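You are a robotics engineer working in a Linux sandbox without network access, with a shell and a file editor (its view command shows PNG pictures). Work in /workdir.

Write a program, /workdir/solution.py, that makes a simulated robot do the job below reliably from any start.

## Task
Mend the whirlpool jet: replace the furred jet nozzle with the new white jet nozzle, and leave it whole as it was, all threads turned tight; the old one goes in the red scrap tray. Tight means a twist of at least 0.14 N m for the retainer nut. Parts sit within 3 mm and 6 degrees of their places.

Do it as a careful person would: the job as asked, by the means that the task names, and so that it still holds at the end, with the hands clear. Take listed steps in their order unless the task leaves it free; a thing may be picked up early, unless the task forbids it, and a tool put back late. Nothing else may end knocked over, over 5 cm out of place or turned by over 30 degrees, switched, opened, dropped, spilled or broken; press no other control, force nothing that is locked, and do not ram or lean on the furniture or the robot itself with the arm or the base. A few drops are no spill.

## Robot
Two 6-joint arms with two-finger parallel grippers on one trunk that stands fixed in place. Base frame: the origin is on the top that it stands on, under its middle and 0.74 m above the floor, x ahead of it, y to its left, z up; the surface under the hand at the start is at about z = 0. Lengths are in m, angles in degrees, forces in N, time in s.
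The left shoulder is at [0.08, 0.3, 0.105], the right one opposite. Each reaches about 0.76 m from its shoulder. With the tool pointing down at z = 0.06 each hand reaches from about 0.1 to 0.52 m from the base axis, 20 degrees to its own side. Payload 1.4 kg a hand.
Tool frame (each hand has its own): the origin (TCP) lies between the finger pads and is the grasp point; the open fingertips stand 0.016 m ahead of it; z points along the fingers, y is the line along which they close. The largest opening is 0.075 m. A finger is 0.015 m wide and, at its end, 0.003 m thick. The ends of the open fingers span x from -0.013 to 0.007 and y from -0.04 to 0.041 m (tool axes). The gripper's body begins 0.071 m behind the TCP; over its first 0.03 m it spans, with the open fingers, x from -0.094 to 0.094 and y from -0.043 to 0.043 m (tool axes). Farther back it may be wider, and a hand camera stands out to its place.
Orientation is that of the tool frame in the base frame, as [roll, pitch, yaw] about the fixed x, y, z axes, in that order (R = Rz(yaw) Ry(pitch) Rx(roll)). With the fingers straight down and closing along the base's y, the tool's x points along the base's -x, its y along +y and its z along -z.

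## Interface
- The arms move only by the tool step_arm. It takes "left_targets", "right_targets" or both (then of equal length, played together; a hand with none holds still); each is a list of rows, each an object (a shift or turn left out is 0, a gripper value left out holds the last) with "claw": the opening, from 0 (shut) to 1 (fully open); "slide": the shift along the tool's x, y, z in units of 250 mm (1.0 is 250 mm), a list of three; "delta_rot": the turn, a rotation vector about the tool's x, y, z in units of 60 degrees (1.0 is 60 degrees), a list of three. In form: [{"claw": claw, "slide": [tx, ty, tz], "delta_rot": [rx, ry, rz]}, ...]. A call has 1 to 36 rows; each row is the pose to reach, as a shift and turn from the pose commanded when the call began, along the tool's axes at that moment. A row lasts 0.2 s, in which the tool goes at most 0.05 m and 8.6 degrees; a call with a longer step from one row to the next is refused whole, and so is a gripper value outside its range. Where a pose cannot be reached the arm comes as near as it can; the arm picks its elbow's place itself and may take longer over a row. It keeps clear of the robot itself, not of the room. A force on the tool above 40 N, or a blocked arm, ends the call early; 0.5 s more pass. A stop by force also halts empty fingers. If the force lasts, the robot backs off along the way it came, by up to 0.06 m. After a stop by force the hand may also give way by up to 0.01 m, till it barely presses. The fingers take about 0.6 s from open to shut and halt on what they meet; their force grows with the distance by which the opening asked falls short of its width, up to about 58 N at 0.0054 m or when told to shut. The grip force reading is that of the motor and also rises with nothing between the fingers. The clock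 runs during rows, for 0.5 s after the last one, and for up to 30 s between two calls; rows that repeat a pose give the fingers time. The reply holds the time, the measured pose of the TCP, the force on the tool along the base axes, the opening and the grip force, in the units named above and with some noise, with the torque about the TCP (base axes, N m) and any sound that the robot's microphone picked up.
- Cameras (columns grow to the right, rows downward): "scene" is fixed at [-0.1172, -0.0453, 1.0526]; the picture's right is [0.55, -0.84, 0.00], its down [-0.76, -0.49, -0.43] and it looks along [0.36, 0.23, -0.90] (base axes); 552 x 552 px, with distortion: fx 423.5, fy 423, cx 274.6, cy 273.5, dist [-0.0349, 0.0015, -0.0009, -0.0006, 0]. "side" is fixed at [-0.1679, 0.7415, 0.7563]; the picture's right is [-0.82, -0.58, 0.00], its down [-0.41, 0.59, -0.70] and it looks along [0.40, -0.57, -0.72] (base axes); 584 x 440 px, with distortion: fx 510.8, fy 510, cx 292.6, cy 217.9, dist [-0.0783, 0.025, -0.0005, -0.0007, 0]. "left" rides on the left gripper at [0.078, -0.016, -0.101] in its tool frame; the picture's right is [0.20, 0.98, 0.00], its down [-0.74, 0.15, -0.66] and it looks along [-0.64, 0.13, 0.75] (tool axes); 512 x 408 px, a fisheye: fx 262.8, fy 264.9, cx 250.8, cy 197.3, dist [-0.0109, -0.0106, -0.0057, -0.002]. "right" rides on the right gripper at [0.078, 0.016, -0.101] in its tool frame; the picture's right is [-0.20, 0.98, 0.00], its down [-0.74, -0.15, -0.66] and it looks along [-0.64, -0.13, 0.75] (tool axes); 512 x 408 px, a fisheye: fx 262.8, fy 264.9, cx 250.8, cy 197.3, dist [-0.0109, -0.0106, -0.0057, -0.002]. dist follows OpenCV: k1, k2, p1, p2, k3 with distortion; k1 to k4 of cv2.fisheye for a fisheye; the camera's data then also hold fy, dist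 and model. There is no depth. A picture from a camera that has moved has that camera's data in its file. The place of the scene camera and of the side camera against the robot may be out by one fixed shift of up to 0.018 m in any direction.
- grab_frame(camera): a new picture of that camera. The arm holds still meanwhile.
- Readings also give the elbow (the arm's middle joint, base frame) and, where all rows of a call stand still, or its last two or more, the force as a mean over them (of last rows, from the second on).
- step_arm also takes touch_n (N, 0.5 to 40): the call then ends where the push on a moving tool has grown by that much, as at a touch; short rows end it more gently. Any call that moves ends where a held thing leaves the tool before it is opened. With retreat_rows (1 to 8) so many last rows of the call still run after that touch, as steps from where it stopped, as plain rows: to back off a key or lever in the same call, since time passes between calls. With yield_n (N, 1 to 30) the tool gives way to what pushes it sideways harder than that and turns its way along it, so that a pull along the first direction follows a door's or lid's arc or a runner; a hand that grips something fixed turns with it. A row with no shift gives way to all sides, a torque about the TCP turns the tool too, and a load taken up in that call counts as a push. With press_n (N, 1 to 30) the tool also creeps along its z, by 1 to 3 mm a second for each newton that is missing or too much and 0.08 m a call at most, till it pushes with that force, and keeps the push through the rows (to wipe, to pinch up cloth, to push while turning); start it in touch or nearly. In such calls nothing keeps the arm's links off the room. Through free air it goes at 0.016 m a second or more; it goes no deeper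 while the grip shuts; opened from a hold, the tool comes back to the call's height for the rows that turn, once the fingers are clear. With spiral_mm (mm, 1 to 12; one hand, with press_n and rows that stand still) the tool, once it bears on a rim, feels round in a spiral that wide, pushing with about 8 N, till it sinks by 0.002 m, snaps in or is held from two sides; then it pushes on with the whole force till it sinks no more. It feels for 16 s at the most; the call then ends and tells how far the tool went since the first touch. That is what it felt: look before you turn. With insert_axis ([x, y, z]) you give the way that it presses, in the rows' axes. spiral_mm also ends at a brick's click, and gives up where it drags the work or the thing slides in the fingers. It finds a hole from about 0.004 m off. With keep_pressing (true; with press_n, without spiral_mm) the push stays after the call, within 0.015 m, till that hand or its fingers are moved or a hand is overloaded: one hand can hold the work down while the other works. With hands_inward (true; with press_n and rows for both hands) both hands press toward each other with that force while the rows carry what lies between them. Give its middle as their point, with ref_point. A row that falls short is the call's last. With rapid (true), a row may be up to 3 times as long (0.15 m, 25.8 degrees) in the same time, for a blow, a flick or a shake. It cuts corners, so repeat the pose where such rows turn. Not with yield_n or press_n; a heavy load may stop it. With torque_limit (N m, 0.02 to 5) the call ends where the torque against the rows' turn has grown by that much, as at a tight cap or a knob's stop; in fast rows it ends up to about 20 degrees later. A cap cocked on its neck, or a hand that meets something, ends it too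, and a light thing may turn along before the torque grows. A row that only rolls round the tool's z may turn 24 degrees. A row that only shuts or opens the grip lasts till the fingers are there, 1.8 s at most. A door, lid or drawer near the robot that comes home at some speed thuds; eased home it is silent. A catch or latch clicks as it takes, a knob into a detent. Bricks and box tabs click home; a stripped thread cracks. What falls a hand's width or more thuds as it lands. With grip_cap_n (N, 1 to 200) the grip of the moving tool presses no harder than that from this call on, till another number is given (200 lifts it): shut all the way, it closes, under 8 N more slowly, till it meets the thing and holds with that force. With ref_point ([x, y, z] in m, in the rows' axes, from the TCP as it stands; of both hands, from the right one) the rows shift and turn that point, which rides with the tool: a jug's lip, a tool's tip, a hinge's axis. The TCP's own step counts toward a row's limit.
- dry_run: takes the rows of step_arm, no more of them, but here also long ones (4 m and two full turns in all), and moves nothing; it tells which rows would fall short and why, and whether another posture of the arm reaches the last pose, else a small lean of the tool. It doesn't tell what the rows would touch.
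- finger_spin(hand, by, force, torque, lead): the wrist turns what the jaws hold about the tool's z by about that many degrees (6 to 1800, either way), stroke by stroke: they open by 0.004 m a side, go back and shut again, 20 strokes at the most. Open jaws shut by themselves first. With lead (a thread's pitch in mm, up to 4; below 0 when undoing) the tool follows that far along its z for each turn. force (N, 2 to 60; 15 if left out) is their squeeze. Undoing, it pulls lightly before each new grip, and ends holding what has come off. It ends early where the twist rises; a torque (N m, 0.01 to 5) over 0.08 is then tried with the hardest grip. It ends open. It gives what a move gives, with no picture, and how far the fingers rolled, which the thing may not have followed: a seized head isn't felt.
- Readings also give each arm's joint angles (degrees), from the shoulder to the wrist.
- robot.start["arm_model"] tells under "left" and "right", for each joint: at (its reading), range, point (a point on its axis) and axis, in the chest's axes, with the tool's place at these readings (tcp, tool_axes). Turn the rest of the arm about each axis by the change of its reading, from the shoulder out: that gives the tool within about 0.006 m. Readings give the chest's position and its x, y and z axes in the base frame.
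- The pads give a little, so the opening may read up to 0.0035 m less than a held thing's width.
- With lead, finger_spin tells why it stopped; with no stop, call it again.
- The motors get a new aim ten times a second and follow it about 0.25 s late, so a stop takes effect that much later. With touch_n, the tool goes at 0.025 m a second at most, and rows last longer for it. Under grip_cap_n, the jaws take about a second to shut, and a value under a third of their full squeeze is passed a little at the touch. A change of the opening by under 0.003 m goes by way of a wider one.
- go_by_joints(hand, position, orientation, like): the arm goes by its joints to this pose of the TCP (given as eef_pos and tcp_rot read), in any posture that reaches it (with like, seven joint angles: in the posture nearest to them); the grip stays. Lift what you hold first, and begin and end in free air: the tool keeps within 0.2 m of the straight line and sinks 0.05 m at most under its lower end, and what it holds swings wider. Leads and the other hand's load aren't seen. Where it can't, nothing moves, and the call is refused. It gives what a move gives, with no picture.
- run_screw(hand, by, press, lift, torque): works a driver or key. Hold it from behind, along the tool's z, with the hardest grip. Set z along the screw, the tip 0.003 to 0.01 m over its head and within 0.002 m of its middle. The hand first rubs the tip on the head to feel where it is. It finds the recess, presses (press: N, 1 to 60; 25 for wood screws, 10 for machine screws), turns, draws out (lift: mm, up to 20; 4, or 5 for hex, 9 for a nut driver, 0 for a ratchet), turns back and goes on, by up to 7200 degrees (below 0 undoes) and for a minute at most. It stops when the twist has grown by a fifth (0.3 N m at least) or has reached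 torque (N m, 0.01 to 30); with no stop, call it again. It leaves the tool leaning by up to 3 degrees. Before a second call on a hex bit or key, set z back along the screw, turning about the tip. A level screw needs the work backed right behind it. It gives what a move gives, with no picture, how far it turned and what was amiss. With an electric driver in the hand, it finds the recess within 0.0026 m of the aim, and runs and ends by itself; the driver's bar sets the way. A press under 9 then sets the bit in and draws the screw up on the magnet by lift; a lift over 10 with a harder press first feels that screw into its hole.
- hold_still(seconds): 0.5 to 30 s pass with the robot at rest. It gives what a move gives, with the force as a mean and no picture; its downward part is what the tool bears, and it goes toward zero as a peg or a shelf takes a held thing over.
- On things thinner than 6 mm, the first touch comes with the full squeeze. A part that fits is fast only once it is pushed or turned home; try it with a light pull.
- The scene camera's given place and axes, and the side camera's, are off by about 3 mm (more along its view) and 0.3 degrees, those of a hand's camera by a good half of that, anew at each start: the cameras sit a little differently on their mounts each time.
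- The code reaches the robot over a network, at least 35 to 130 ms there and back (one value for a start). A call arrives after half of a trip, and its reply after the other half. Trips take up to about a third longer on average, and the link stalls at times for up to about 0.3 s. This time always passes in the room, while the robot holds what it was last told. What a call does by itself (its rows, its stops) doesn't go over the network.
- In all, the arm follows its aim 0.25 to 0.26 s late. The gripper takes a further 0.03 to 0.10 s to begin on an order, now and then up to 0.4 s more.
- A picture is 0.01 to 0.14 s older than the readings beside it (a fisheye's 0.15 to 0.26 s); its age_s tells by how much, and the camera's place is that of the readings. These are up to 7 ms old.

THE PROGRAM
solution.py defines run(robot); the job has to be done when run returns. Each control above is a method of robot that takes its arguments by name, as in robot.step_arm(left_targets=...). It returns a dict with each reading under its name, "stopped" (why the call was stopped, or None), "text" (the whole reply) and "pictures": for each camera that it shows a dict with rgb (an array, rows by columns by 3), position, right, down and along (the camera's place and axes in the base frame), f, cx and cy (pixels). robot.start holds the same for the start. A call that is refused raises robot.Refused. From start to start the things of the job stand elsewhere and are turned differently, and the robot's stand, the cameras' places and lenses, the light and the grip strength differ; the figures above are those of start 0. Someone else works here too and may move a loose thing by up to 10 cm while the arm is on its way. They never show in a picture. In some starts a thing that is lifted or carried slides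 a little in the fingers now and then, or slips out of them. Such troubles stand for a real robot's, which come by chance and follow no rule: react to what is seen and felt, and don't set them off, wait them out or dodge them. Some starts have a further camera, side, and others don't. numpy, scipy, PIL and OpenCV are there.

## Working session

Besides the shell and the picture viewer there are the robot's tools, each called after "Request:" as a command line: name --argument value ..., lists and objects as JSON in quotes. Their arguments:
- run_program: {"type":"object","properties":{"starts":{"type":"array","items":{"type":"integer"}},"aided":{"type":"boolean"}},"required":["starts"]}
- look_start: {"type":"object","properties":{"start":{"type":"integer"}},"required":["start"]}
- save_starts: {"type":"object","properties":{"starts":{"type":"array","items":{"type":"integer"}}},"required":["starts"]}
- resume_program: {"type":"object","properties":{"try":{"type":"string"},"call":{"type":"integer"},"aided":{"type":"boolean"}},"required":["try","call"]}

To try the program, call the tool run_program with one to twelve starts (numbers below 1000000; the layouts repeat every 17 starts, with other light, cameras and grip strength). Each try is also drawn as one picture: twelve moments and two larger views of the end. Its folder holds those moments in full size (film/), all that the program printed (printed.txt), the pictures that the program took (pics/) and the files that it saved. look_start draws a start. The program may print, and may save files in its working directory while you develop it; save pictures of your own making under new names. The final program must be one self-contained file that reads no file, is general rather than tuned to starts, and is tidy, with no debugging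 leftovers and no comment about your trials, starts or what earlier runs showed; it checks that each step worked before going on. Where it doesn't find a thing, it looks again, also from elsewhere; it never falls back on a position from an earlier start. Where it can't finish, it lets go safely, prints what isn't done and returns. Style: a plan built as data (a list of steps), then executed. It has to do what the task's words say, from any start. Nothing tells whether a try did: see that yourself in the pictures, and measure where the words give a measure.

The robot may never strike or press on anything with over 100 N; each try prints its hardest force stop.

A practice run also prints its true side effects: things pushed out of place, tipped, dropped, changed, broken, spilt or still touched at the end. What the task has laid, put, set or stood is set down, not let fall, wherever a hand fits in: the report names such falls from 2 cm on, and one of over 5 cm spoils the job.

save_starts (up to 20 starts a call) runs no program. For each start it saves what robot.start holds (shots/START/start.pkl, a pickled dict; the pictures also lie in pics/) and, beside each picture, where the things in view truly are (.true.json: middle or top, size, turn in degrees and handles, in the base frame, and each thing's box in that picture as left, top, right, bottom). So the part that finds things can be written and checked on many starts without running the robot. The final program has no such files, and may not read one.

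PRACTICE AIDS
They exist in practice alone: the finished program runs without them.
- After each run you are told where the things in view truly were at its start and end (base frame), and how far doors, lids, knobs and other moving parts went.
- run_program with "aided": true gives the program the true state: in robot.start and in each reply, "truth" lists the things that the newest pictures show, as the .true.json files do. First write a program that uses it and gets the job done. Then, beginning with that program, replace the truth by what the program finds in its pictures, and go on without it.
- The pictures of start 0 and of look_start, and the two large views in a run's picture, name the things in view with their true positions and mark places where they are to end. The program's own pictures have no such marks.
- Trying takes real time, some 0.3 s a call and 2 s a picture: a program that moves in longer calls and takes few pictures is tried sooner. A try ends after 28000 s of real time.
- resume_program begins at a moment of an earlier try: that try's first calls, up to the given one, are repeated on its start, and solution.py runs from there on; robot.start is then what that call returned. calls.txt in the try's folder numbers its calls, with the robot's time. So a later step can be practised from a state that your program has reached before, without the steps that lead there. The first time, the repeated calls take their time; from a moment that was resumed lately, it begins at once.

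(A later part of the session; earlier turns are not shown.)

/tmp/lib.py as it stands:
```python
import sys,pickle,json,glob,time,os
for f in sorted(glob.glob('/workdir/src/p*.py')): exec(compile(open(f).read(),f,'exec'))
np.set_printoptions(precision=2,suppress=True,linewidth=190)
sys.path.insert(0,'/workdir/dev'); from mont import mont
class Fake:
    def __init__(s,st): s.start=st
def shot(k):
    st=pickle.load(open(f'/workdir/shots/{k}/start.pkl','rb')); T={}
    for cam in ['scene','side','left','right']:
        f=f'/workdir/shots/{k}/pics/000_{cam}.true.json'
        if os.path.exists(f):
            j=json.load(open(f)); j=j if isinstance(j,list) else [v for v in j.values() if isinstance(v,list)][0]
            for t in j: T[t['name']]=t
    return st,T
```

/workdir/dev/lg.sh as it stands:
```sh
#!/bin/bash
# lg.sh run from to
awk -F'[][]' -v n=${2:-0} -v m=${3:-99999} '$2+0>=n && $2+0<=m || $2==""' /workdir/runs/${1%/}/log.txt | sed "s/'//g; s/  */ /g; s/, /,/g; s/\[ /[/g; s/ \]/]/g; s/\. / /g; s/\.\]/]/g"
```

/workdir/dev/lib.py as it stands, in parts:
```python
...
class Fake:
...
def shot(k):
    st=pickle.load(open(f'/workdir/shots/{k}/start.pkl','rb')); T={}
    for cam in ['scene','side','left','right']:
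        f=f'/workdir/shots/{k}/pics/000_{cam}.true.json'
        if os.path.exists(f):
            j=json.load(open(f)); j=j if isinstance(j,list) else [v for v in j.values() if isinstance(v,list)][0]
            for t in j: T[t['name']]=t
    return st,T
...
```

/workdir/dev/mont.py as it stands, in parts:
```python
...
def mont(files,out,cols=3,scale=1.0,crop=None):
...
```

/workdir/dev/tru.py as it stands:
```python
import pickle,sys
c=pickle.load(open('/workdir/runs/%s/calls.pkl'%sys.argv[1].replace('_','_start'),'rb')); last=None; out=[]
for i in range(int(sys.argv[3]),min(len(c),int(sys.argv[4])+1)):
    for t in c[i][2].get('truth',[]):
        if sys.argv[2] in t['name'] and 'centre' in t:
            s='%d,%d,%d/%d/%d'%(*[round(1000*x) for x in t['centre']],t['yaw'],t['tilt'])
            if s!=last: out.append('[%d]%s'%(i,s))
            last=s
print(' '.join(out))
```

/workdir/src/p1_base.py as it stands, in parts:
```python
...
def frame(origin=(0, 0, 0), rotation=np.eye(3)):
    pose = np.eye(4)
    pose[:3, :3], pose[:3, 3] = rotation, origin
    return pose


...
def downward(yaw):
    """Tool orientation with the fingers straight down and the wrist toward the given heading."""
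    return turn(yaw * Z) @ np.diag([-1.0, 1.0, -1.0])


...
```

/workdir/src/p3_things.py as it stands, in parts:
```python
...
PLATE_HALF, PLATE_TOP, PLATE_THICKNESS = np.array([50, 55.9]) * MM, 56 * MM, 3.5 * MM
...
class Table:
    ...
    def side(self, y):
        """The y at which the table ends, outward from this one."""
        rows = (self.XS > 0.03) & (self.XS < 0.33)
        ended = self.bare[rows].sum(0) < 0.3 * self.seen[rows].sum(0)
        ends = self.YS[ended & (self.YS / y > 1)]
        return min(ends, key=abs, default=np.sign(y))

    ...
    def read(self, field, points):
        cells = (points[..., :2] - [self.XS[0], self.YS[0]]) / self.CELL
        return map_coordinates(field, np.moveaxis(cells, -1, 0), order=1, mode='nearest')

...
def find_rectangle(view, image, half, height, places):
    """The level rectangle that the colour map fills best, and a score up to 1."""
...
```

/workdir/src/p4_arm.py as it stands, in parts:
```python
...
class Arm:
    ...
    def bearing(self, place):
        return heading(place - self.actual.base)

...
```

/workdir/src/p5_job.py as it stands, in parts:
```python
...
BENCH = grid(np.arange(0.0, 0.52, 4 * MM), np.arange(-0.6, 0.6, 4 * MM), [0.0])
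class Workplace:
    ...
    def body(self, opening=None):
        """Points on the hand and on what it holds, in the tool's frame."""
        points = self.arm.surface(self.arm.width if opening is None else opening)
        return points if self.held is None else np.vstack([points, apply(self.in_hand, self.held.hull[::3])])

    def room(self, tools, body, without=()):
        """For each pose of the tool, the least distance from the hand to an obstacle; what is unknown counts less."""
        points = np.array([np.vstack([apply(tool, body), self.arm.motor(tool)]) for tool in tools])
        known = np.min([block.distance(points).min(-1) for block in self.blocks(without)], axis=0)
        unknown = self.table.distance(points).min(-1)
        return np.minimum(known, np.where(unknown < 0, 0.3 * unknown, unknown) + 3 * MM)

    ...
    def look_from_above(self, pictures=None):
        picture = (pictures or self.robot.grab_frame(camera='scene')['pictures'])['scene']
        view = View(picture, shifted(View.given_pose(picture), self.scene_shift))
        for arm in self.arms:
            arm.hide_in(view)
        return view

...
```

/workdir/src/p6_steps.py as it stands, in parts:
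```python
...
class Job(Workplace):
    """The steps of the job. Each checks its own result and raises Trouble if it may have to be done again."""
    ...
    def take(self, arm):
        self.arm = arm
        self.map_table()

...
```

```bash
cd /workdir && cat > dev/t1.py <<'E'
exec(open('/workdir/dev/lib.py').read())
ims=[]
for k in range(17):
    st,T=shot(k); job=Job(Fake(st)); v=job.look_from_above(st['pictures']); job.overview=[v]
    g,s=find_rectangle(v,v.pale,PLATE_HALF,PLATE_TOP,BENCH)
    job.take(job.arms[0]); a=job.arm
    tool=frame(g[:3,3]*[1,1,0]+0.16*Z,downward(a.bearing(g[:3,3])))
    print(k,g[:2,3]*1000,'%.2f'%s,'side',job.table.side(0.3),'room',job.room([tool],job.body())*1000, 'home room',job.room([a.pose],job.body())*1000)
    t=job.table; m=np.dstack([(t.to_unknown<0)*255,(t.seen>0)*128,(t.to_beyond<0)*255]).astype(np.uint8)[::-1,::-1]; ims.append(np.ascontiguousarray(m))
mont(ims,'/workdir/v/a.png',3,1.0)
E
python3 dev/t1.py; dev/lg.sh 018_start5 0 30 | cut -c1-200 | head -30; dev/lg.sh 018_start16 0 40 | cut -c1-250 | head -60
```

```text
0 [233. 285.] 0.80 side 0.30000000000000093 room [-49.21] home room [-59.77]
1 [276. 140.] 0.97 side 0.388000000000001 room [14.76] home room [29.87]
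2 [232. 294.] 0.96 side 0.5440000000000011 room [4.26] home room [14.33]
3 [278. 144.] 0.95 side 0.30000000000000093 room [3.58] home room [-59.03]
4 [286. 132.] 0.95 side 0.30000000000000093 room [10.25] home room [-54.53]
5 [234. 284.] 0.79 side 0.30000000000000093 room [-48.34] home room [-59.37]
6 [ 298. -184.] 0.69 side 0.356000000000001 room [36.21] home room [-2.82]
7 [276.  136.8] 0.90 side 0.384000000000001 room [3.28] home room [16.46]
8 [227.71 286.29] 0.71 side 0.30000000000000093 room [-50.52] home room [-58.09]
9 [225.33 198.67] 1.00 side 0.44800000000000106 room [9.03] home room [12.58]
10 [276.   135.67] 1.00 side 0.33200000000000096 room [15.94] home room [-26.49]
11 [273.33 337.  ] 0.78 side 0.30800000000000094 room [-105.57] home room [-50.98]
12 [227.6 192. ] 0.96 side 0.30800000000000094 room [3.23] home room [-50.98]
13 [228. 280.] 0.72 side 0.4640000000000011 room [48.1] home room [47.86]
14 [290.   143.33] 0.95 side 0.30000000000000093 room [6.05] home room [-59.18]
15 [280.   137.33] 0.95 side 0.30000000000000093 room [5.77] home room [-58.73]
16 [284. 140.] 1.00 side 0.388000000000001 room [6.05] home room [28.81]
[0] ===== find the jet
[0] find the jet: the hand has no room there
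[1] mv t2 n2 <[397.7 294.4 121.5] z[0.6 -0.6] y-180> lag [-0 -0 0 -0 -0 -0] F [-0.3 0.1 -0] Tz -0.03 w 75.2 
[2] mv t4 n6 <[397.9 294.2 136.5] z[0.9 -0.6] y-180> lag [-0 1 -0.8 0.4 -0 0.1] F [-8.5 0.1 -3.9] Tz 0.00 w 75.2 
[2] ===== find the jet
[2] find the jet: the hand has no room there
[3] mv t5 n2 <[398.1 293.8 136.7] z[1 -0.6] y-180> lag [-0.1 0.1 -0 0.1 -0 -0.1] F [-4.6 -0.3 -1.8] Tz 0.03 w 75.2 
[4] mv t7 n5 <[398.1 293.8 136.7] z[1 -0.6] y-180> lag [-0 0.1 0 -0 -0 -0] F [-3.5 -0 -1.9] Tz -0.01 w 75.2 
[4] ===== find the jet
[4] find the jet: the hand has no room there
[5] mv t9 n2 <[398.2 293.8 136.7] z[1 -0.6] y-180> lag [0 0 0 -0 0 0] F [-3.1 0.2 -1.9] Tz -0.04 w 75.2 
[6] mv t10 n5 <[398.2 293.8 136.8] z[1 -0.6] y-180> lag [-0 0 0 -0 -0 -0] F [-3.3 0.2 -1.5] Tz -0.01 w 75.2 
[7] mv t12 n6 <[399.4 293.9 156.6] z[2.6 -0.6] y-180> lag [0 -1.4 -0.8 0.4 -0 0] F [-0.3 0.1 -3.9] Tz 0.02 w 75.2 
[7] not done: find the jet; survey the bench; find the scrap tray; find the white nozzle; pull the trim ring off; put the trim ring aside; unscrew the retainer nut; put the retainer nut aside; take th
[0] ===== find the jet
[3] mv t3 n7 <[399.9 292.9 191.3] z[9.1 -1] y-180> lag [-0.2 -1.5 -0.2 0.1 0.1 -0.1] F [-1.2 0.4 -3.9] Tz 0.03 w 75.2 
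[4] mv t6 n13 <[248.7 148 191] z[4 -3.5] y165> lag [0.1 -1.1 0.9 -0.2 1.1 0.1] F [4.9 -2.3 4] Tz -0.04 w 75.2 
[5] mv t8 n6 <[249 149.6 158] z[-1 0.5] y165> lag [-0.2 0.1 0.9 -0.9 0.9 -0] F [0.5 -0.2 2.6] Tz -0.03 w 75.2 
[6] look W[205 165 18]/177/0 N[280 137 74]/-90/0 R[280 137 73]/-90/0 F[280 137 83]/-90/0 T[93 137 13]/-19/0
[6] find_plate () -> (<[279.5 135.8 51.5] z[1.6 1.2] y2>,0.899)
[6] fit_part (trim ring) -> (<[279.1 135.6 51.7] z[2.3 0.7] y2>,0.748)
[6] ===== survey the bench
[8] mv t10 n5 <[247.4 150 166.2] z[-1.1 0.5] y165> lag [-0.1 -0 -0.9 0.1 0.2 -0] F [-2.7 1.9 -3.7] Tz 0.00 w 75.2 
[9] mv t14 n14 <[277 135.2 163.1] z[-1 0.4] y-131> lag [-0.4 -1.1 0.5 -0.9 0.3 -0.5] F [5.2 -4.2 3.6] Tz 0.06 w 75.2 
[10] mv t16 n5 <[279.4 135.8 148.3] z[-0.4 -0.1] y-133> lag [-0.2 -1.3 0.7 -0.5 0.2 0.7] F [4.2 -4.4 2.6] Tz 0.04 w 75.2 
[11] look W[205 165 18]/177/0 N[280 137 74]/-90/0 R[280 137 73]/-90/0 F[280 137 83]/-90/0 T[93 137 13]/-19/0
[11] jet <[282.4 135.7 52.9] z[1.3 1.4] y3> held 
[14] mv t18 n7 <[279.7 135.7 199.8] z[5.7 -3.4] y-133> lag [0.1 -1.3 -0.8 -0.1 0.2 0.1] F [-0.2 -0.3 -3.6] Tz 0.00 w 75.2 
[15] mv t22 n16 <[295.3 126 198.5] z[6.6 -5] y142> lag [0.4 0.7 -1.3 -0.3 0.9 0.3] F [-4.7 4.6 -5.6] Tz -0.07 w 75.2 
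[16] mv t24 n6 <[294.4 124 159.2] z[-0.6 0.2] y145> lag [0.3 0.6 0.6 -0.4 0.3 -0.6] F [0.2 0.6 1.8] Tz -0.08 w 75.2 
[17] look W[205 165 18]/177/0 N[280 137 74]/-90/0 R[280 137 73]/-90/0 F[280 137 83]/-90/0 T[93 137 13]/-19/0
[17] jet <[275.5 133 52.6] z[2.2 0.4] y2> held 
[19] mv t26 n5 <[294.5 124.8 175.8] z[2.4 -2.2] y145> lag [0.2 -1.1 -0.8 -0.8 0.3 0] F [-0.2 0 -2.8] Tz 0.05 w 75.2 
[20] mv t31 n17 <[278.1 136.7 174.1] z[0.5 -0.8] y57> lag [0.2 -1 0.3 -0.5 0.4 0.6] F [5.1 -3.6 3.8] Tz -0.06 w 75.2 
[21] mv t32 n5 <[279.9 137.4 149.1] z[-0.1 -0.4] y59> lag [0.2 0.9 0.4 -0.4 0.3 -0] F [-0.7 -0.5 2.6] Tz -0.03 w 75.2 
[22] look W[205 165 18]/177/0 N[280 137 74]/-90/0 R[280 137 73]/-90/0 F[280 137 83]/-90/0 T[93 137 13]/-19/0
[22] jet <[274.8 140.1 50.4] z[1.1 0.8] y3> held 
[25] mv t34 n5 <[279.3 139.8 164] z[-0.5 -0.1] y60> lag [0.2 0.7 -1.1 -0.1 0.4 -0.4] F [-4.4 3.1 -3.8] Tz -0.01 w 75.2 
[26] mv t37 n11 <[275.8 134 163.4] z[-0.3 0.1] y105> lag [-0.5 0.7 -1.2 0.2 1 -1.5] F [-6.1 4.1 -5] Tz 0.03 w 75.2 
[27] mv t39 n6 <[278.9 134.8 127] z[0 -0.5] y102> lag [-0.4 -0.7 -0.3 0.3 0.4 0.4] F [3.4 -4.7 2] Tz 0.05 w 75.2 
[28] look W[205 165 18]/177/0 N[280 137 74]/-90/0 R[280 137 73]/-90/0 F[280 137 83]/-90/0 T[93 137 13]/-19/0
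[28] jet <[275.5 137.1 51.4] z[1.7 1.2] y2> held 
[30] mv t41 n7 <[273 140.9 189.8] z[3.1 -3.3] y102> lag [-0 -0.6 -2.3 -0.6 0.4 -0.2] F [0 0.5 -3.2] Tz 0.01 w 75.2 [left hand out of reach,approached as far as the arm can: row 3 (row 3: joint 4 at its end (1 is at the shoulder); short by 0.007 m and
[30] survey the bench: the arm cannot reach there
[31] mv t42 n2 <[271.9 141.8 190.4] z[2.9 -3.1] y102> lag [-0.1 -0 0 -0.7 0.1 -0.1] F [-1.2 0 -4.8] Tz -0.02 w 75.2 
[32] mv t44 n5 <[270.6 143.6 197.7] z[4.3 -4.4] y102> lag [0.1 -0.3 1.8 -1.8 0.3 -0.1] F [2.8 -2.9 2.2] Tz 0.03 w 75.2 
[32] ===== survey the bench
[34] mv t45 n5 <[268 146.6 209.3] z[6.3 -6.3] y102> lag [0.1 -0.3 1.3 -1.9 0.3 -0.1] F [-0.1 -1.6 -0.6] Tz 0.08 w 75.2 
[35] mv t50 n22 <[276.7 139.2 212.3] z[7.9 -4.2] y-131> lag [0.3 -0.4 2.3 -1.9 1 -0.1] F [3.7 -3.7 4.8] Tz 0.06 w 75.2 
[36] mv t52 n7 <[272.8 140.2 150.3] z[-0.3 0.1] y-131> lag [0.5 1.5 0.5 -1.5 0.2 0] F [-0.1 -0.4 2.9] Tz 0.10 w 75.2 
[37] look W[205 165 18]/177/0 N[280 137 74]/-90/0 R[280 137 73]/-90/0 F[280 137 83]/-90/0 T[93 137 13]/-19/0
[37] jet <[282.4 135.6 52.1] z[1.1 1.3] y3> held 
[40] mv t54 n6 <[265.6 144.8 195.3] z[4.7 -2.5] y-131> lag [0.3 -0 -2.4 -0.7 0.3 0.1] F [-0.9 0.1 -3.1] Tz 0.05 w 75.2 [left hand out of reach,approached as far as the arm can: row 2 (row 2: joint 4 at its end (1 is at the shoulder); short by 0.007 m
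[40] survey the bench: the arm cannot reach there
```

View /workdir/v/a.png

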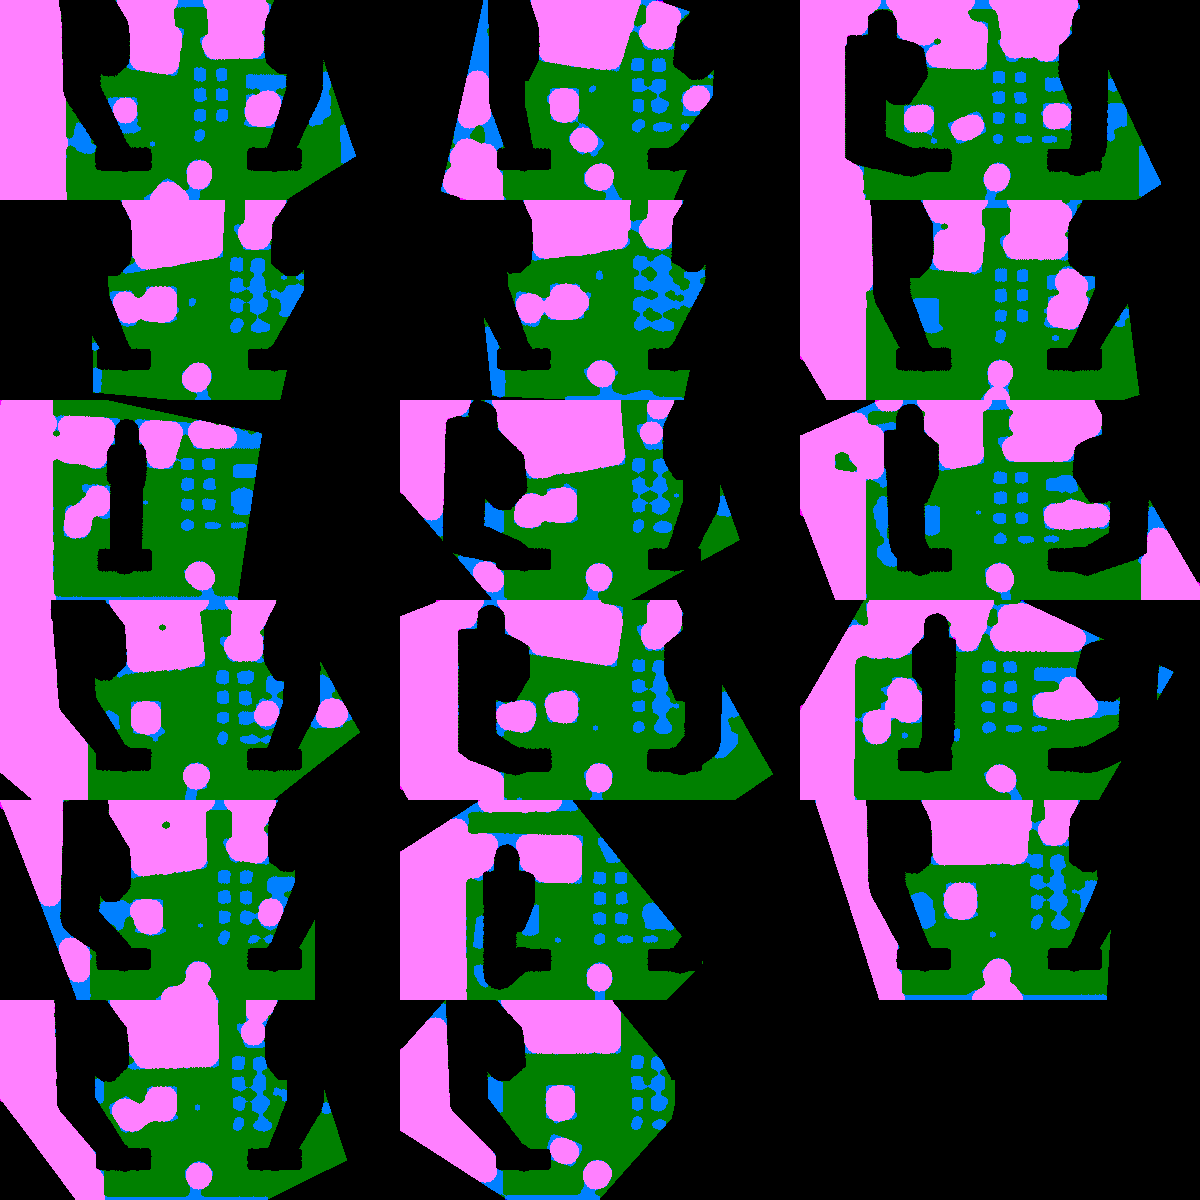

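```bash
cd /workdir && python3 dev/ev.py 018; python3 dev/tru.py 018_14 trim 325 640 | cut -c1-2500; dev/lg.sh 018_start14 328 400 | cut -c1-220
```

```text
## 018_start3 calls 383 t691 lower 2 3 -1 -2 0 -3 -2 | N moved@196
     [351] snap the trim ring on: the trim ring has not snapped home
## 018_start5 calls 8 t12 lower  | 
     [0] find the jet: the hand has no room there
     [2] find the jet: the hand has no room there
     [4] find the jet: the hand has no room there
     [7] not done: find the jet; survey the bench; find the scrap tray; find the white nozzle; pull the trim ring off; put the trim ring aside; unscrew the
## 018_start6 calls 421 t756 lower -1 -2 -2 -3 6 0 -4 -4 -3 | 
     [355] snap the trim ring on: the trim ring has not snapped home
     [389] snap the trim ring on: the trim ring has not snapped home
## 018_start7 calls 372 t685 lower -0 1 -4 -3 -2 24 -2 | N moved@204
## 018_start13 calls 29 t42 lower  | 
     [7] find the jet: the hand has no room there
     [16] find the jet: the hand has no room there
     [25] find the jet: the hand has no room there
     [28] not done: find the jet; survey the bench; find the scrap tray; find the white nozzle; pull the trim ring off; put the trim ring aside; unscrew th
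## 018_start14 calls 663 t1215 lower 2 3 -3 -2 5 5 6 5 20 14 11 11 10 10 10 11 10 11 10 12 12 12 | R moved@334 R tilt16@357 R tilt18@399 W tilt16@425 W tilt16@448 R tilt18@476 W tilt16@595 R tilt19@600
     [471] snap the trim ring on: the trim ring does not go into its place
     [595] snap the trim ring on: the trim ring does not go into its place
     [632] ['left hand out of reach, approached as far as the arm can: row 2 (row 2: joint 4 at its end (1 is at the shoulder); short by 0.009 m and 1.0 degrees)
     [632] snap the trim ring on: the arm cannot reach there
     [662] not done: snap the trim ring on; stand clear
## 018_start15 calls 423 t761 lower 1 4 -2 -2 -2 -0 26 -3 -3 | 
     [201] seat the white nozzle: the white nozzle does not sit in its place
     [387] snap the trim ring on: the trim ring has not snapped home
## 018_start16 calls 53 t66 lower  | 
     [30] ['left hand out of reach, approached as far as the arm can: row 3 (row 3: joint 4 at its end (1 is at the shoulder); short by 0.007 m and 0.0 degrees)
     [30] survey the bench: the arm cannot reach there
     [40] ['left hand out of reach, approached as far as the arm can: row 2 (row 2: joint 4 at its end (1 is at the shoulder); short by 0.007 m and 1.0 degrees)
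     [40] survey the bench: the arm cannot reach there
     [49] ['left hand out of reach, approached as far as the arm can: row 2 (row 2: joint 4 at its end (1 is at the shoulder); short by 0.007 m and 1.0 degrees)
     [49] survey the bench: the arm cannot reach there
     [52] not done: survey the bench; find the scrap tray; find the white nozzle; pull the trim ring off; put the trim ring aside; unscrew the retainer nut
[325]138,135,17/-119/0 [334]49,91,17/-121/0 [353]50,89,17/-120/0 [354]50,87,51/-120/1 [356]47,91,132/-120/1 [357]285,132,127/-173/16 [359]295,123,101/-172/2 [361]297,122,100/-171/8 [365]298,122,100/-171/8 [367]298,123,100/-171/8 [369]298,123,100/-171/9 [371]299,123,100/-171/9 [376]299,124,100/-171/9 [377]298,125,99/-171/11 [378]298,124,99/-171/11 [379]300,123,101/-171/10 [381]300,123,101/-171/11 [385]298,125,99/-171/12 [387]300,124,101/-171/11 [389]298,125,99/-171/12 [393]300,123,101/-171/11 [395]299,125,99/-171/12 [397]298,125,99/-171/12 [399]295,127,97/-170/18 [400]295,127,96/-168/24 [401]288,131,93/-167/29 [402]303,123,103/-168/24 [403]304,123,103/-168/24 [404]302,123,103/-169/25 [406]300,125,100/-169/25 [408]298,126,96/-169/26 [410]303,122,104/-169/24 [412]301,124,102/-169/25 [414]297,126,96/-169/26 [416]302,122,104/-169/24 [418]300,123,102/-169/25 [420]298,125,99/-169/25 [422]288,131,93/-168/28 [424]288,131,94/-168/28 [425]303,121,102/-169/25 [427]301,122,101/-169/25 [429]299,124,100/-169/25 [431]297,125,97/-169/26 [433]302,122,104/-169/25 [435]299,124,100/-169/25 [437]298,125,98/-169/26 [439]302,122,103/-169/25 [441]299,124,99/-169/25 [443]298,125,97/-169/26 [445]295,126,96/-169/26 [446]288,131,93/-168/28 [447]288,131,94/-168/28 [448]303,120,103/-169/25 [450]302,122,107/-169/24 [452]300,123,100/-169/26 [454]297,125,96/-169/26 [456]302,121,102/-169/25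 [457]302,121,103/-169/25 [458]299,124,100/-169/26 [460]297,125,96/-169/26 [462]302,121,103/-169/25 [464]299,124,100/-169/26 [466]297,125,96/-169/26 [468]296,125,95/-168/29 [469]289,130,93/-167/32 [470]290,130,93/-167/32 [471]304,120,105/-168/27 [473]309,117,127/-170/18 [474]308,117,127/-170/18 [475]311,116,147/-170/15 [476]280,138,145/-170/18 [477]281,137,137/-170/20 [479]302,124,105/-168/28 [481]298,124,102/-168/28 [482]297,125,101/-168/28 [483]297,125,99/-168/29 [485]302,122,103/-168/28 [487]299,123,101/-168/28 [489]297,125,99/-167/29 [491]302,122,105/-168/28 [493]299,124,101/-168/29 [495]297,125,98/-167/29 [497]292,130,94/-167/31 [498]289,130,93/-167/31 [500]304,121,106/-168/27 [502]303,122,105/-168/27 [504]300,124,102/-168/28 [506]297,126,98/-168/29 [508]302,122,104/-168/28 [510]300,124,102/-168/28 [512]297,126,98/-168/29 [514]303,122,105/-168/28 [516]299,124,101/-168/28 [518]298,125,100/-168/29 [520]292,129,94/-167/31 [521]289,130,93/-167/32 [524]303,121,104/-168/27 [526]302,122,104/-168/28 [528]299,124,101/-168/29 [530]297,125,98/-168/29 [532]302,122,105/-168/28 [534]300,123,103/-168/28 [536]297,12
[328] look S[280 137 61]/-90/0 W[280 136 83]/142/0 N[280 137 74]/-28/0 R[138 135 17]/-119/0 F[246 308 22]/-48/0 T[243 308 13]/-78/0
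[328] jet <[281.8 136.3 57.4] z[-0.4 0.2] y-0> held 
[328] fit_part (retainer nut) -> (<[282.1 135.7 64.7] z[-0.3 -0.3] y-37>,0.697)
[328] see_fitted (retainer nut) -> (-0.689,0.698,0.511)
[328] sits (retainer nut) -> True
[328] ===== snap the trim ring on
[329] plan_grip (trim ring) -> (<[138.3 132.8 1.8] z[0 0] y-67>,<[0 0 26] z[0 0] y180>)
[332] mv t607 n5 <[273.7 134.4 130.1] z[-0.1 0.1] y103> lag [0.4 -0.5 -0.6 -0.1 0.7 0.6] F [-2.2 2.6 -3.7] Tz -0.05 w 74.8 
[333] mv t610 n10 <[133.1 132.9 132.8] z[0.2 -0.4] y114> lag [-0 -0.8 1 0.1 0.7 -0.6] F [2.1 -3.3 2.5] Tz 0.05 w 74.8 
[334] mv t612 n6 <[142.9 133.9 78.5] z[0.1 0.8] y112> lag [1.2 -0.3 0.8 0.3 0.5 2] F [-1.4 -0.3 2.5] Tz 0.08 w 74.8 
[335] look S[280 137 61]/-90/0 W[280 136 83]/142/0 N[280 137 74]/-28/0 R[49 91 17]/-121/0 F[246 308 22]/-48/0 T[243 308 13]/-78/0
[335] fit_part (trim ring) -> (<[50.3 90.2 2.3] z[-0.1 -0.5] y-0>,0.772)
[336] plan_grip (trim ring) -> (<[50.3 90.2 2.3] z[0 0] y16>,<[4.1 0 25.1] z[-23.3 0] y180>)
[339] mv t615 n5 <[139.8 140.2 87.5] z[-0 1.3] y112> lag [0.4 -0.4 -0.7 -1.1 0.6 0.5] F [0.3 1 -3.4] Tz -0.03 w 74.8 
[340] mv t619 n17 <[49.3 90.9 82.6] z[0.1 0.3] y-173> lag [0.7 -1.6 0.9 -0.6 -0 -0.2] F [1.9 -4.5 2.1] Tz 0.04 w 74.8 
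[341] look S[280 137 61]/-90/0 W[280 136 83]/142/0 N[280 137 74]/-28/0 R[49 91 17]/-121/0 F[246 308 22]/-48/0
[341] fit_part (trim ring) -> (<[47.3 85.9 3.6] z[1.4 1.1] y-0>,0.805)
[341] confirm (trim ring) -> True
[342] plan_grip (trim ring) -> (<[47.3 85.9 3.6] z[0 0] y15>,<[4.1 0 25.1] z[-23.3 0] y180>)
[344] mv t623 n8 <[49.1 92.3 77.7] z[-23.3 -3.8] y-166> lag [0.4 -0.9 1.4 -1.6 -0.2 1.8] F [-1.2 -0.5 2.9] Tz 0.06 w 74.8 
[345] mv t625 n6 <[52.3 85.6 61.9] z[-21.6 -6.4] y-165> lag [0.6 -0.1 1.3 -0.1 0.3 0.7] F [2.3 -2.1 1.3] Tz -0.08 w 74.8 
[346] look S[280 137 61]/-90/0 W[280 136 83]/142/0 N[280 137 74]/-28/0 R[49 91 17]/-121/0 F[246 308 22]/-48/0
[346] fit_part (trim ring) -> (<[47.5 88.3 1.8] z[0.7 1.7] y-0>,0.767)
[347] mv t627 n5 <[51.7 89.5 61.9] z[-21.5 -6.8] y-165> lag [0.1 -0.6 1.3 -0.1 -0.6 -0.5] F [0.9 -4.5 1.3] Tz 0.07 w 74.8 
[348] mv t628 n5 <[52 90.9 55.2] z[-22.4 -4.8] y-164> lag [0.3 -0.5 -0.5 0.4 -0.7 0.5] F [-3.7 3.9 -1.6] Tz -0.03 w 74.8 
[349] mv t631 n9 <[54.5 88.4 25.8] z[-21.8 -6.3] y-164> lag [0.6 0.8 1.4 -0.3 -0.8 0.3] F [-1.2 -0.4 2.9] Tz 0.01 w 74.8 
[350] mv t632 n5 <[52.7 89 26.2] z[-21.9 -6.1] y-165> lag [0.8 -0.3 0.6 0.4 -1 -0.2] F [1.3 -1.3 -2.2] Tz 0.10 w 74.8 
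[351] mv t634 n5 <[53 89.7 26.1] z[-21.9 -6.4] y-165> lag [0.6 -0.1 1.2 0 -1 0.4] F [1.9 -5 -0.2] Tz 0.02 w 74.8 
[352] mv t636 n5 <[52.6 89.1 27.5] z[-22 -6.1] y-165> lag [0.8 1.1 -0.2 0.1 -1.2 0.6] F [-1.4 3.6 -1.4] Tz -0.05 w 74.8 
[353] mv t638 n5 <[52.3 88.6 28] z[-21.9 -6.2] y-165> lag [0.7 1.2 -0.1 0.1 -1.1 0.5] F [-1.4 4.1 -0.7] Tz 0.00 w 54.6 
[354] mv t640 n8 <[53.2 87.3 62.1] z[-21.3 -7.1] y-166> lag [0.6 -0.4 -0.1 -0 -0 0.3] F [1.5 0.6 -4.1] Tz -0.03 w 54.6 
[356] mv t642 n8 <[51.6 91.9 143] z[-21.2 -6.8] y-166> lag [0.7 -0.6 -0.9 -0.4 -0.1 0.6] F [-0.2 0.6 -3.3] Tz -0.02 w 54.6 
[357] mv t647 n16 <[287.6 130.2 137.7] z[-4.9 5.6] y141> lag [-0.5 -0.9 0.6 0.1 -0.5 -0.2] F [-5.3 3.9 -3.5] Tz -0.03 w 54.6 
[358] look S[280 137 61]/-90/0 W[280 136 83]/142/0 N[280 137 74]/-28/0 R[285 132 127]/-173/16 F[246 308 22]/-48/0 T[243 308 13]/-78/0
[358] fit_part (trim ring) -> (<[289.1 130.7 110.9] z[-11.7 7.8] y-39>,0.847)
[358] in_hand <[-4.5 0.3 26.7] z[21 0] y180>
[358] jet <[280.4 138.5 56.6] z[-0 -0.3] y-0> held <[8.8 -7.5 54.3] z[-11.7 8.1] y-39>
[359] mv t650 n10 <[298.1 119.4 109.9] z[-11.9 8.4] y143> lag [0.4 2.4 -2.5 7.8 0 -0.3] F [-14.1 10.1 -3.8] Tz -0.06 w 54.5 
[360] look S[280 137 61]/-90/0 W[281 136 84]/141/8 N[280 137 74]/-28/0 R[295 123 101]/-172/2 F[246 308 22]/-48/0 T[243 308 13]/-78/0
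[360] fit_part (trim ring) -> (<[299.4 120.2 82.1] z[-5.2 4.1] y-37>,0.432)
[360] in_hand <[-4.5 0.3 26.7] z[21 0] y180>
[360] jet <[279.8 137.8 56.4] z[0 0.5] y-0> held <[16.7 -16.6 26.6] z[-5.1 3.9] y-37>
[361] mv t653 n12 <[300.7 119.2 107.7] z[-11.9 8.7] y143> lag [0.2 1.2 1.5 6.1 1.2 -1.2] F [-10.5 5.9 1.8] Tz 0.07 w 54.6 
[362] look S[280 137 61]/-90/1 W[282 136 84]/140/12 N[280 137 74]/-28/0 R[297 122 100]/-171/8 F[246 308 22]/-48/0 T[243 308 13]/-78/0
[362] fit_part (trim ring) -> (<[302 119.7 78.9] z[-2.1 1.8] y-37>,0.395)
[362] in_hand <[-4.5 0.3 26.7] z[21 0] y180>
[362] jet <[280.3 138.6 56.3] z[-0.1 0.3] y-0> held <[18.9 -17.8 24.6] z[-5 3.7] y-36>
[363] mv t656 n12 <[300.7 119.4 107.9] z[-12 8.6] y143> lag [-0 -0 2.4 5 0.3 -1.2] F [-3.3 -0.4 4] Tz 0.04 w 54.6 
[364] look S[280 137 61]/-90/1 W[282 136 84]/139/11 N[280 137 74]/-28/0 R[297 122 100]/-171/8 F[246 308 22]/-48/0 T[243 308 13]/-78/0
[364] fit_part (trim ring) -> (<[301.9 119.9 78.5] z[-1.8 1.7] y-36>,0.357)
[364] in_hand <[-4.5 0.3 26.7] z[21 0] y180>
[364] jet <[280 138.4 56.6] z[-0.1 0.6] y-0> held <[19.2 -17.4 24.4] z[-5 3.5] y-36>
[365] mv t660 n14 <[302.3 119.8 109] z[-11.9 8.2] y144> lag [0.2 -1.5 -0.7 6.7 0.3 -1.5] F [-14.9 9.5 -8.3] Tz 0.11 w 54.6 
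[366] look S[280 137 61]/-91/1 W[282 136 84]/136/13 N[280 137 74]/-28/0 R[298 122 100]/-171/8 F[246 308 22]/-48/0 T[243 308 13]/-78/0
[366] fit_part (trim ring) -> (<[303.3 120.9 80.3] z[-1.3 1.5] y-36>,0.383)
[366] in_hand <[-4.5 0.3 26.7] z[21 0] y180>
[366] jet <[280.9 138.7 57.3] z[-0.3 0.5] y-0> held <[20.1 -17.1 24.8] z[-4.9 3.8] y-36>
[367] mv t664 n13 <[302.4 120.2 107.8] z[-11.9 8.5] y143> lag [0.5 -0.3 1.8 5.6 1.4 -1.5] F [-4.3 1 2] Tz 0.08 w 54.6 
[368] look S[280 137 61]/-91/1 W[282 136 84]/134/12 N[280 137 74]/-28/0 R[298 123 100]/-171/8 F[246 308 22]/-48/0 T[243 308 13]/-78/0
[368] fit_part (trim ring) -> (<[303 121.5 78.6] z[-1 1.2] y-36>,0.376)
[368] in_hand <[-4.5 0.3 26.7] z[21 0] y180>
[368] jet <[280.4 138.9 56.4] z[-0.1 0.1] y-0> held <[20.2 -16.6 24.5] z[-5.1 4] y-36>
[369] mv t667 n12 <[301.9 120.2 107] z[-12 8.7] y143> lag [0.8 1.2 2.5 4.8 1.6 -0.6] F [-7.9 4.5 4.1] Tz -0.03 w 54.6 
[370] look S[280 137 61]/-91/1 W[282 136 84]/133/11 N[280 137 74]/-28/0 R[298 123 100]/-171/9 F[246 308 22]/-48/0 T[243 308 13]/-78/0
[370] fit_part (trim ring) -> (<[305.3 119.9 75.6] z[-4 3.4] y-36>,0.354)
[370] in_hand <[-4.5 0.3 26.7] z[21 0] y180>
[370] jet <[279.7 138.5 56.2] z[-0 0.3] y-0> held <[20.4 -16.3 24] z[-5 3.6] y-36>
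[371] mv t671 n14 <[303.1 119.9 108.5] z[-11.7 8.5] y143> lag [0.5 -1.4 -0.7 6.5 0.3 -1.5] F [-11.7 8.3 -6.9] Tz 0.08 w 54.6 
[372] look S[280 137 61]/-92/1 W[282 136 84]/131/12 N[280 137 74]/-28/0 R[299 123 100]/-171/9 F[246 308 22]/-48/0 T[243 308 13]/-78/0
[372] fit_part (trim ring) -> (<[305.9 120.2 77.6] z[-3.1 2.7] y-36>,0.35)
[372] in_hand <[-4.5 0.3 26.7] z[21 0] y180>
[372] jet <[280.6 138.2 57.3] z[-0.3 0.4] y-0> held <[21 -16.4 24.3] z[-5.1 3.8] y-36>
[373] mv t675 n13 <[302.3 120.4 107.6] z[-12 8.6] y143> lag [0.4 -0.2 1.9 5.4 0.4 -1.4] F [-5.2 2.4 0.6] Tz 0.07 w 54.6 
[374] look S[280 137 61]/-92/1 W[282 136 84]/129/11 N[280 137 74]/-28/0 R[299 123 100]/-171/9 F[246 308 22]/-48/0 T[243 308 13]/-78/0
[374] fit_part (trim ring) -> (<[305.6 120.4 76.3] z[-3.3 3.1] y-37>,0.33)
[374] in_hand <[-4.5 0.3 26.7] z[21 0] y180>
[374] jet <[279.9 138.6 56.6] z[-0.1 0.5] y-0> held <[20.9 -16.2 24] z[-5 3.7] y-36>
[375] mv t678 n13 <[302.1 120.6 107.4] z[-12 8.6] y143> lag [0.3 -0.2 3 4.4 0.3 -0.2] F [1.2 -2 5.9] Tz -0.05 w 54.6 
[376] look S[280 137 61]/-92/1 W[282 136 84]/128/11 N[280 137 74]/-28/0 R[299 124 100]/-171/9 F[246 308 22]/-48/0 T[243 308 13]/-78/0
[376] fit_part (trim ring) -> (<[306.4 119.8 75.3] z[-4.7 4.1] y-37>,0.312)
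[376] in_hand <[-4.5 0.3 26.7] z[21 0] y180>
[376] jet <[279.8 138.4 56.4] z[-0 0.4] y-0> held <[20.8 -15.9 23.9] z[-5 3.7] y-36>
[377] mv t682 n14 <[301.1 121.5 105.8] z[-12.4 8.9] y143> lag [0.4 1.3 5.1 1.9 0.3 -0.2] F [5.5 -5.2 13.7] Tz 0.01 w 54.6 
[377] lower () -> 0.0198
[378] mv t683 n2 <[301.7 120.9 106.6] z[-12.1 8.8] y143> lag [0.4 -0.1 1 -0.7 0.2 -0.2] F [-7.9 6.4 -3.1] Tz -0.06 w 54.6 
[379] mv t686 n12 <[304.3 120 108.5] z[-11.6 8.5] y143> lag [0.6 -0.2 -1.5 7.3 0.3 -1.4] F [-16.7 11.6 -8] Tz 0.10 w 54.6 
[380] look S[279 137 60]/-92/1 W[282 135 84]/127/14 N[280 137 74]/-28/0 R[300 123 101]/-171/10 F[246 308 22]/-48/0 T[243 308 13]/-78/0
[380] fit_part (trim ring) -> (<[309.6 118.3 74.6] z[-4.9 4.1] y-37>,0.254)
[380] in_hand <[-4.5 0.3 26.7] z[21 0] y180>
[380] jet <[280.6 138.1 56.9] z[-0.2 0.6] y-0> held <[22.3 -16.3 24.6] z[-5.2 3.8] y-37>
[381] mv t690 n14 <[304.6 120.1 109] z[-11.6 8.4] y143> lag [0.5 -1.5 1.7 6.3 0.3 -0.3] F [-9.5 6.2 -4.2] Tz -0.04 w 54.6 
[382] look S[279 137 60]/-92/1 W[282 135 84]/127/15 N[280 137 74]/-28/0 R[300 123 101]/-171/11 F[246 308 22]/-48/0 T[243 308 13]/-78/0
[382] fit_part (trim ring) -> (<[310.1 118.4 75] z[-4.7 4] y-37>,0.279)
[382] in_hand <[-4.5 0.3 26.7] z[21 0] y180>
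[382] jet <[280.5 138.5 57] z[-0.1 0.7] y-0> held <[22.7 -16.8 24.9] z[-5.3 3.7] y-37>
[383] mv t694 n14 <[304.4 120.3 108.9] z[-11.6 8.4] y143> lag [0.4 -1.6 2.7 5.2 0.4 -0.2] F [-3.3 1.8 -1.4] Tz -0.03 w 54.6 
[384] look S[279 137 61]/-92/1 W[282 135 84]/126/14 N[280 137 74]/-28/0 R[300 123 101]/-171/11 F[246 308 22]/-48/0 T[243 308 13]/-78/0
[384] fit_part (trim ring) -> (<[310.4 117.8 73.9] z[-5.3 4.2] y-37>,0.303)
[384] in_hand <[-4.5 0.3 26.7] z[21 0] y180>
[384] jet <[280.3 138.5 57.1] z[-0.1 0.6] y-0> held <[22.6 -16.4 24.8] z[-5.3 3.8] y-37>
[385] mv t698 n13 <[302.4 121.6 106.6] z[-12 8.7] y143> lag [0.5 -1.5 2.7 4.6 0.4 -0.2] F [4.7 -4.1 2.5] Tz -0.06 w 54.6 
[386] look S[279 137 61]/-92/0 W[281 136 84]/127/9 N[280 137 74]/-28/0 R[298 125 99]/-171/12 F[246 308 22]/-48/0 T[243 308 13]/-78/0
[386] fit_part (trim ring) -> (<[307.4 120.1 73.4] z[-4.3 3.7] y-37>,0.283)
[386] in_hand <[-4.5 0.3 26.7] z[21 0] y180>
[386] jet <[280.1 138.4 57] z[-0.2 0.7] y-0> held <[20.6 -14.9 22.7] z[-4.8 3.3] y-37>
[387] mv t701 n14 <[304.3 120.6 108.7] z[-11.7 8.4] y143> lag [0.6 -1.8 -0.6 6.3 0.4 -0.3] F [-11.8 8 -7.4] Tz -0.07 w 54.6 
[388] look S[279 137 61]/-92/1 W[282 136 84]/127/12 N[280 137 74]/-28/0 R[300 124 101]/-171/11 F[246 308 22]/-48/0 T[243 308 13]/-78/0
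[388] fit_part (trim ring) -> (<[309.7 118.9 74.9] z[-4.6 3.8] y-37>,0.276)
[388] in_hand <[-4.5 0.3 26.7] z[21 0] y180>
[388] jet <[280.5 138.4 57.3] z[-0.2 0.7] y-0> held <[22.4 -16.1 24.6] z[-5.2 3.7] y-37>
[389] mv t705 n13 <[302.5 121.7 106.9] z[-12 8.7] y143> lag [0.8 -1.7 1.9 5.3 0.4 -0.3] F [4.6 -3.6 2] Tz -0.05 w 54.6 
[390] look S[279 137 61]/-92/0 W[281 136 84]/128/9 N[280 137 74]/-28/0 R[298 125 99]/-171/12 F[246 308 22]/-48/0 T[243 308 13]/-78/0
[390] fit_part (trim ring) -> (<[306.8 121.3 74.3] z[-2.8 2.8] y-37>,0.288)
[390] in_hand <[-4.5 0.3 26.7] z[21 0] y180>
[390] jet <[280.1 138.4 57.1] z[-0.1 0.4] y-0> held <[20.7 -14.5 22.9] z[-4.9 3.6] y-36>
[391] mv t709 n12 <[301.4 121.3 106.3] z[-12.2 8.8] y143> lag [0.7 -0.2 2.5 4.6 0.4 -0.3] F [5.7 -4.4 7.1] Tz 0.00 w 54.6 
[392] look S[279 137 61]/-92/0 W[281 136 84]/128/8 N[280 137 74]/-28/0 R[298 125 99]/-171/12 F[246 308 22]/-48/0 T[243 308 13]/-78/0
[392] fit_part (trim ring) -> (<[307 119 71.8] z[-4.8 3.9] y-37>,0.281)
[392] in_hand <[-4.5 0.3 26.7] z[21 0] y180>
[392] jet <[279.5 137.7 56.6] z[-0.1 0.6] y-0> held <[20.2 -14.4 22.7] z[-4.7 3.4] y-36>
[393] mv t712 n14 <[303.9 119.8 109] z[-11.6 8.4] y143> lag [0.8 -1.7 -0.5 6.2 0.3 -0.3] F [-11 8.6 -7.3] Tz 0.00 w 54.6 
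[394] look S[279 137 61]/-92/1 W[282 136 84]/128/12 N[280 137 74]/-28/0 R[300 123 101]/-171/11 F[246 308 22]/-48/0 T[243 308 13]/-78/0
[394] fit_part (trim ring) -> (<[307.7 119.6 76.6] z[-2.3 2.4] y-37>,0.27)
[394] in_hand <[-4.5 0.3 26.7] z[21 0] y180>
[394] jet <[280 137.8 57.3] z[-0.2 0.5] y-0> held <[22.4 -16 24.7] z[-5.2 3.9] y-36>
[395] mv t716 n13 <[301.6 120.7 107.1] z[-12 8.7] y143> lag [0.7 -1.6 1.9 5.4 0.4 -0.3] F [4.6 -3 2.3] Tz -0.05 w 54.6 
[396] look S[279 137 61]/-92/0 W[281 136 84]/128/9 N[280 137 74]/-28/0 R[299 125 99]/-171/12 F[246 308 22]/-48/0 T[243 308 13]/-78/0
[396] fit_part (trim ring) -> (<[306.8 119.6 73.9] z[-3.7 3.6] y-37>,0.291)
[396] in_hand <[-4.5 0.3 26.7] z[21 0] y180>
[396] jet <[279.4 137.6 57.2] z[-0.1 0.6] y-0> held <[20.7 -14.9 22.9] z[-4.9 3.4] y-36>
[397] mv t720 n13 <[301.2 121.1 106.8] z[-12.1 8.8] y143> lag [0.8 -1.6 2.8 4.5 0.3 -0.3] F [6.2 -4.4 4.5] Tz 0.01 w 54.6 
[398] look S[279 137 61]/-92/0 W[281 136 84]/128/8 N[280 137 74]/-28/0 R[298 125 99]/-171/12 F[246 308 22]/-48/0 T[243 308 13]/-78/0
[398] fit_part (trim ring) -> (<[303.9 121.6 76.6] z[-0.7 1.1] y-37>,0.303)
[398] in_hand <[-4.5 0.3 26.7] z[21 0] y180>
[398] jet <[279.5 137.6 57.2] z[-0 0.5] y-0> held <[20.3 -14.5 22.8] z[-4.8 3.5] y-36>
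[399] mv t723 n13 <[296.9 123.1 103.2] z[-13.1 9.5] y143> lag [0.7 1.6 3.5 2 0.4 -0.2] F [7.2 -5.1 14.4] Tz -0.01 w 54.6 
[400] mv t726 n11 <[297.3 124.5 100.9] z[-13.5 9.3] y143> lag [0.5 1.6 4 1.3 0.6 -0.3] F [6.1 -5.1 14.2] Tz 0.04 w 54.6 
[400] lower () -> 0.0141
```

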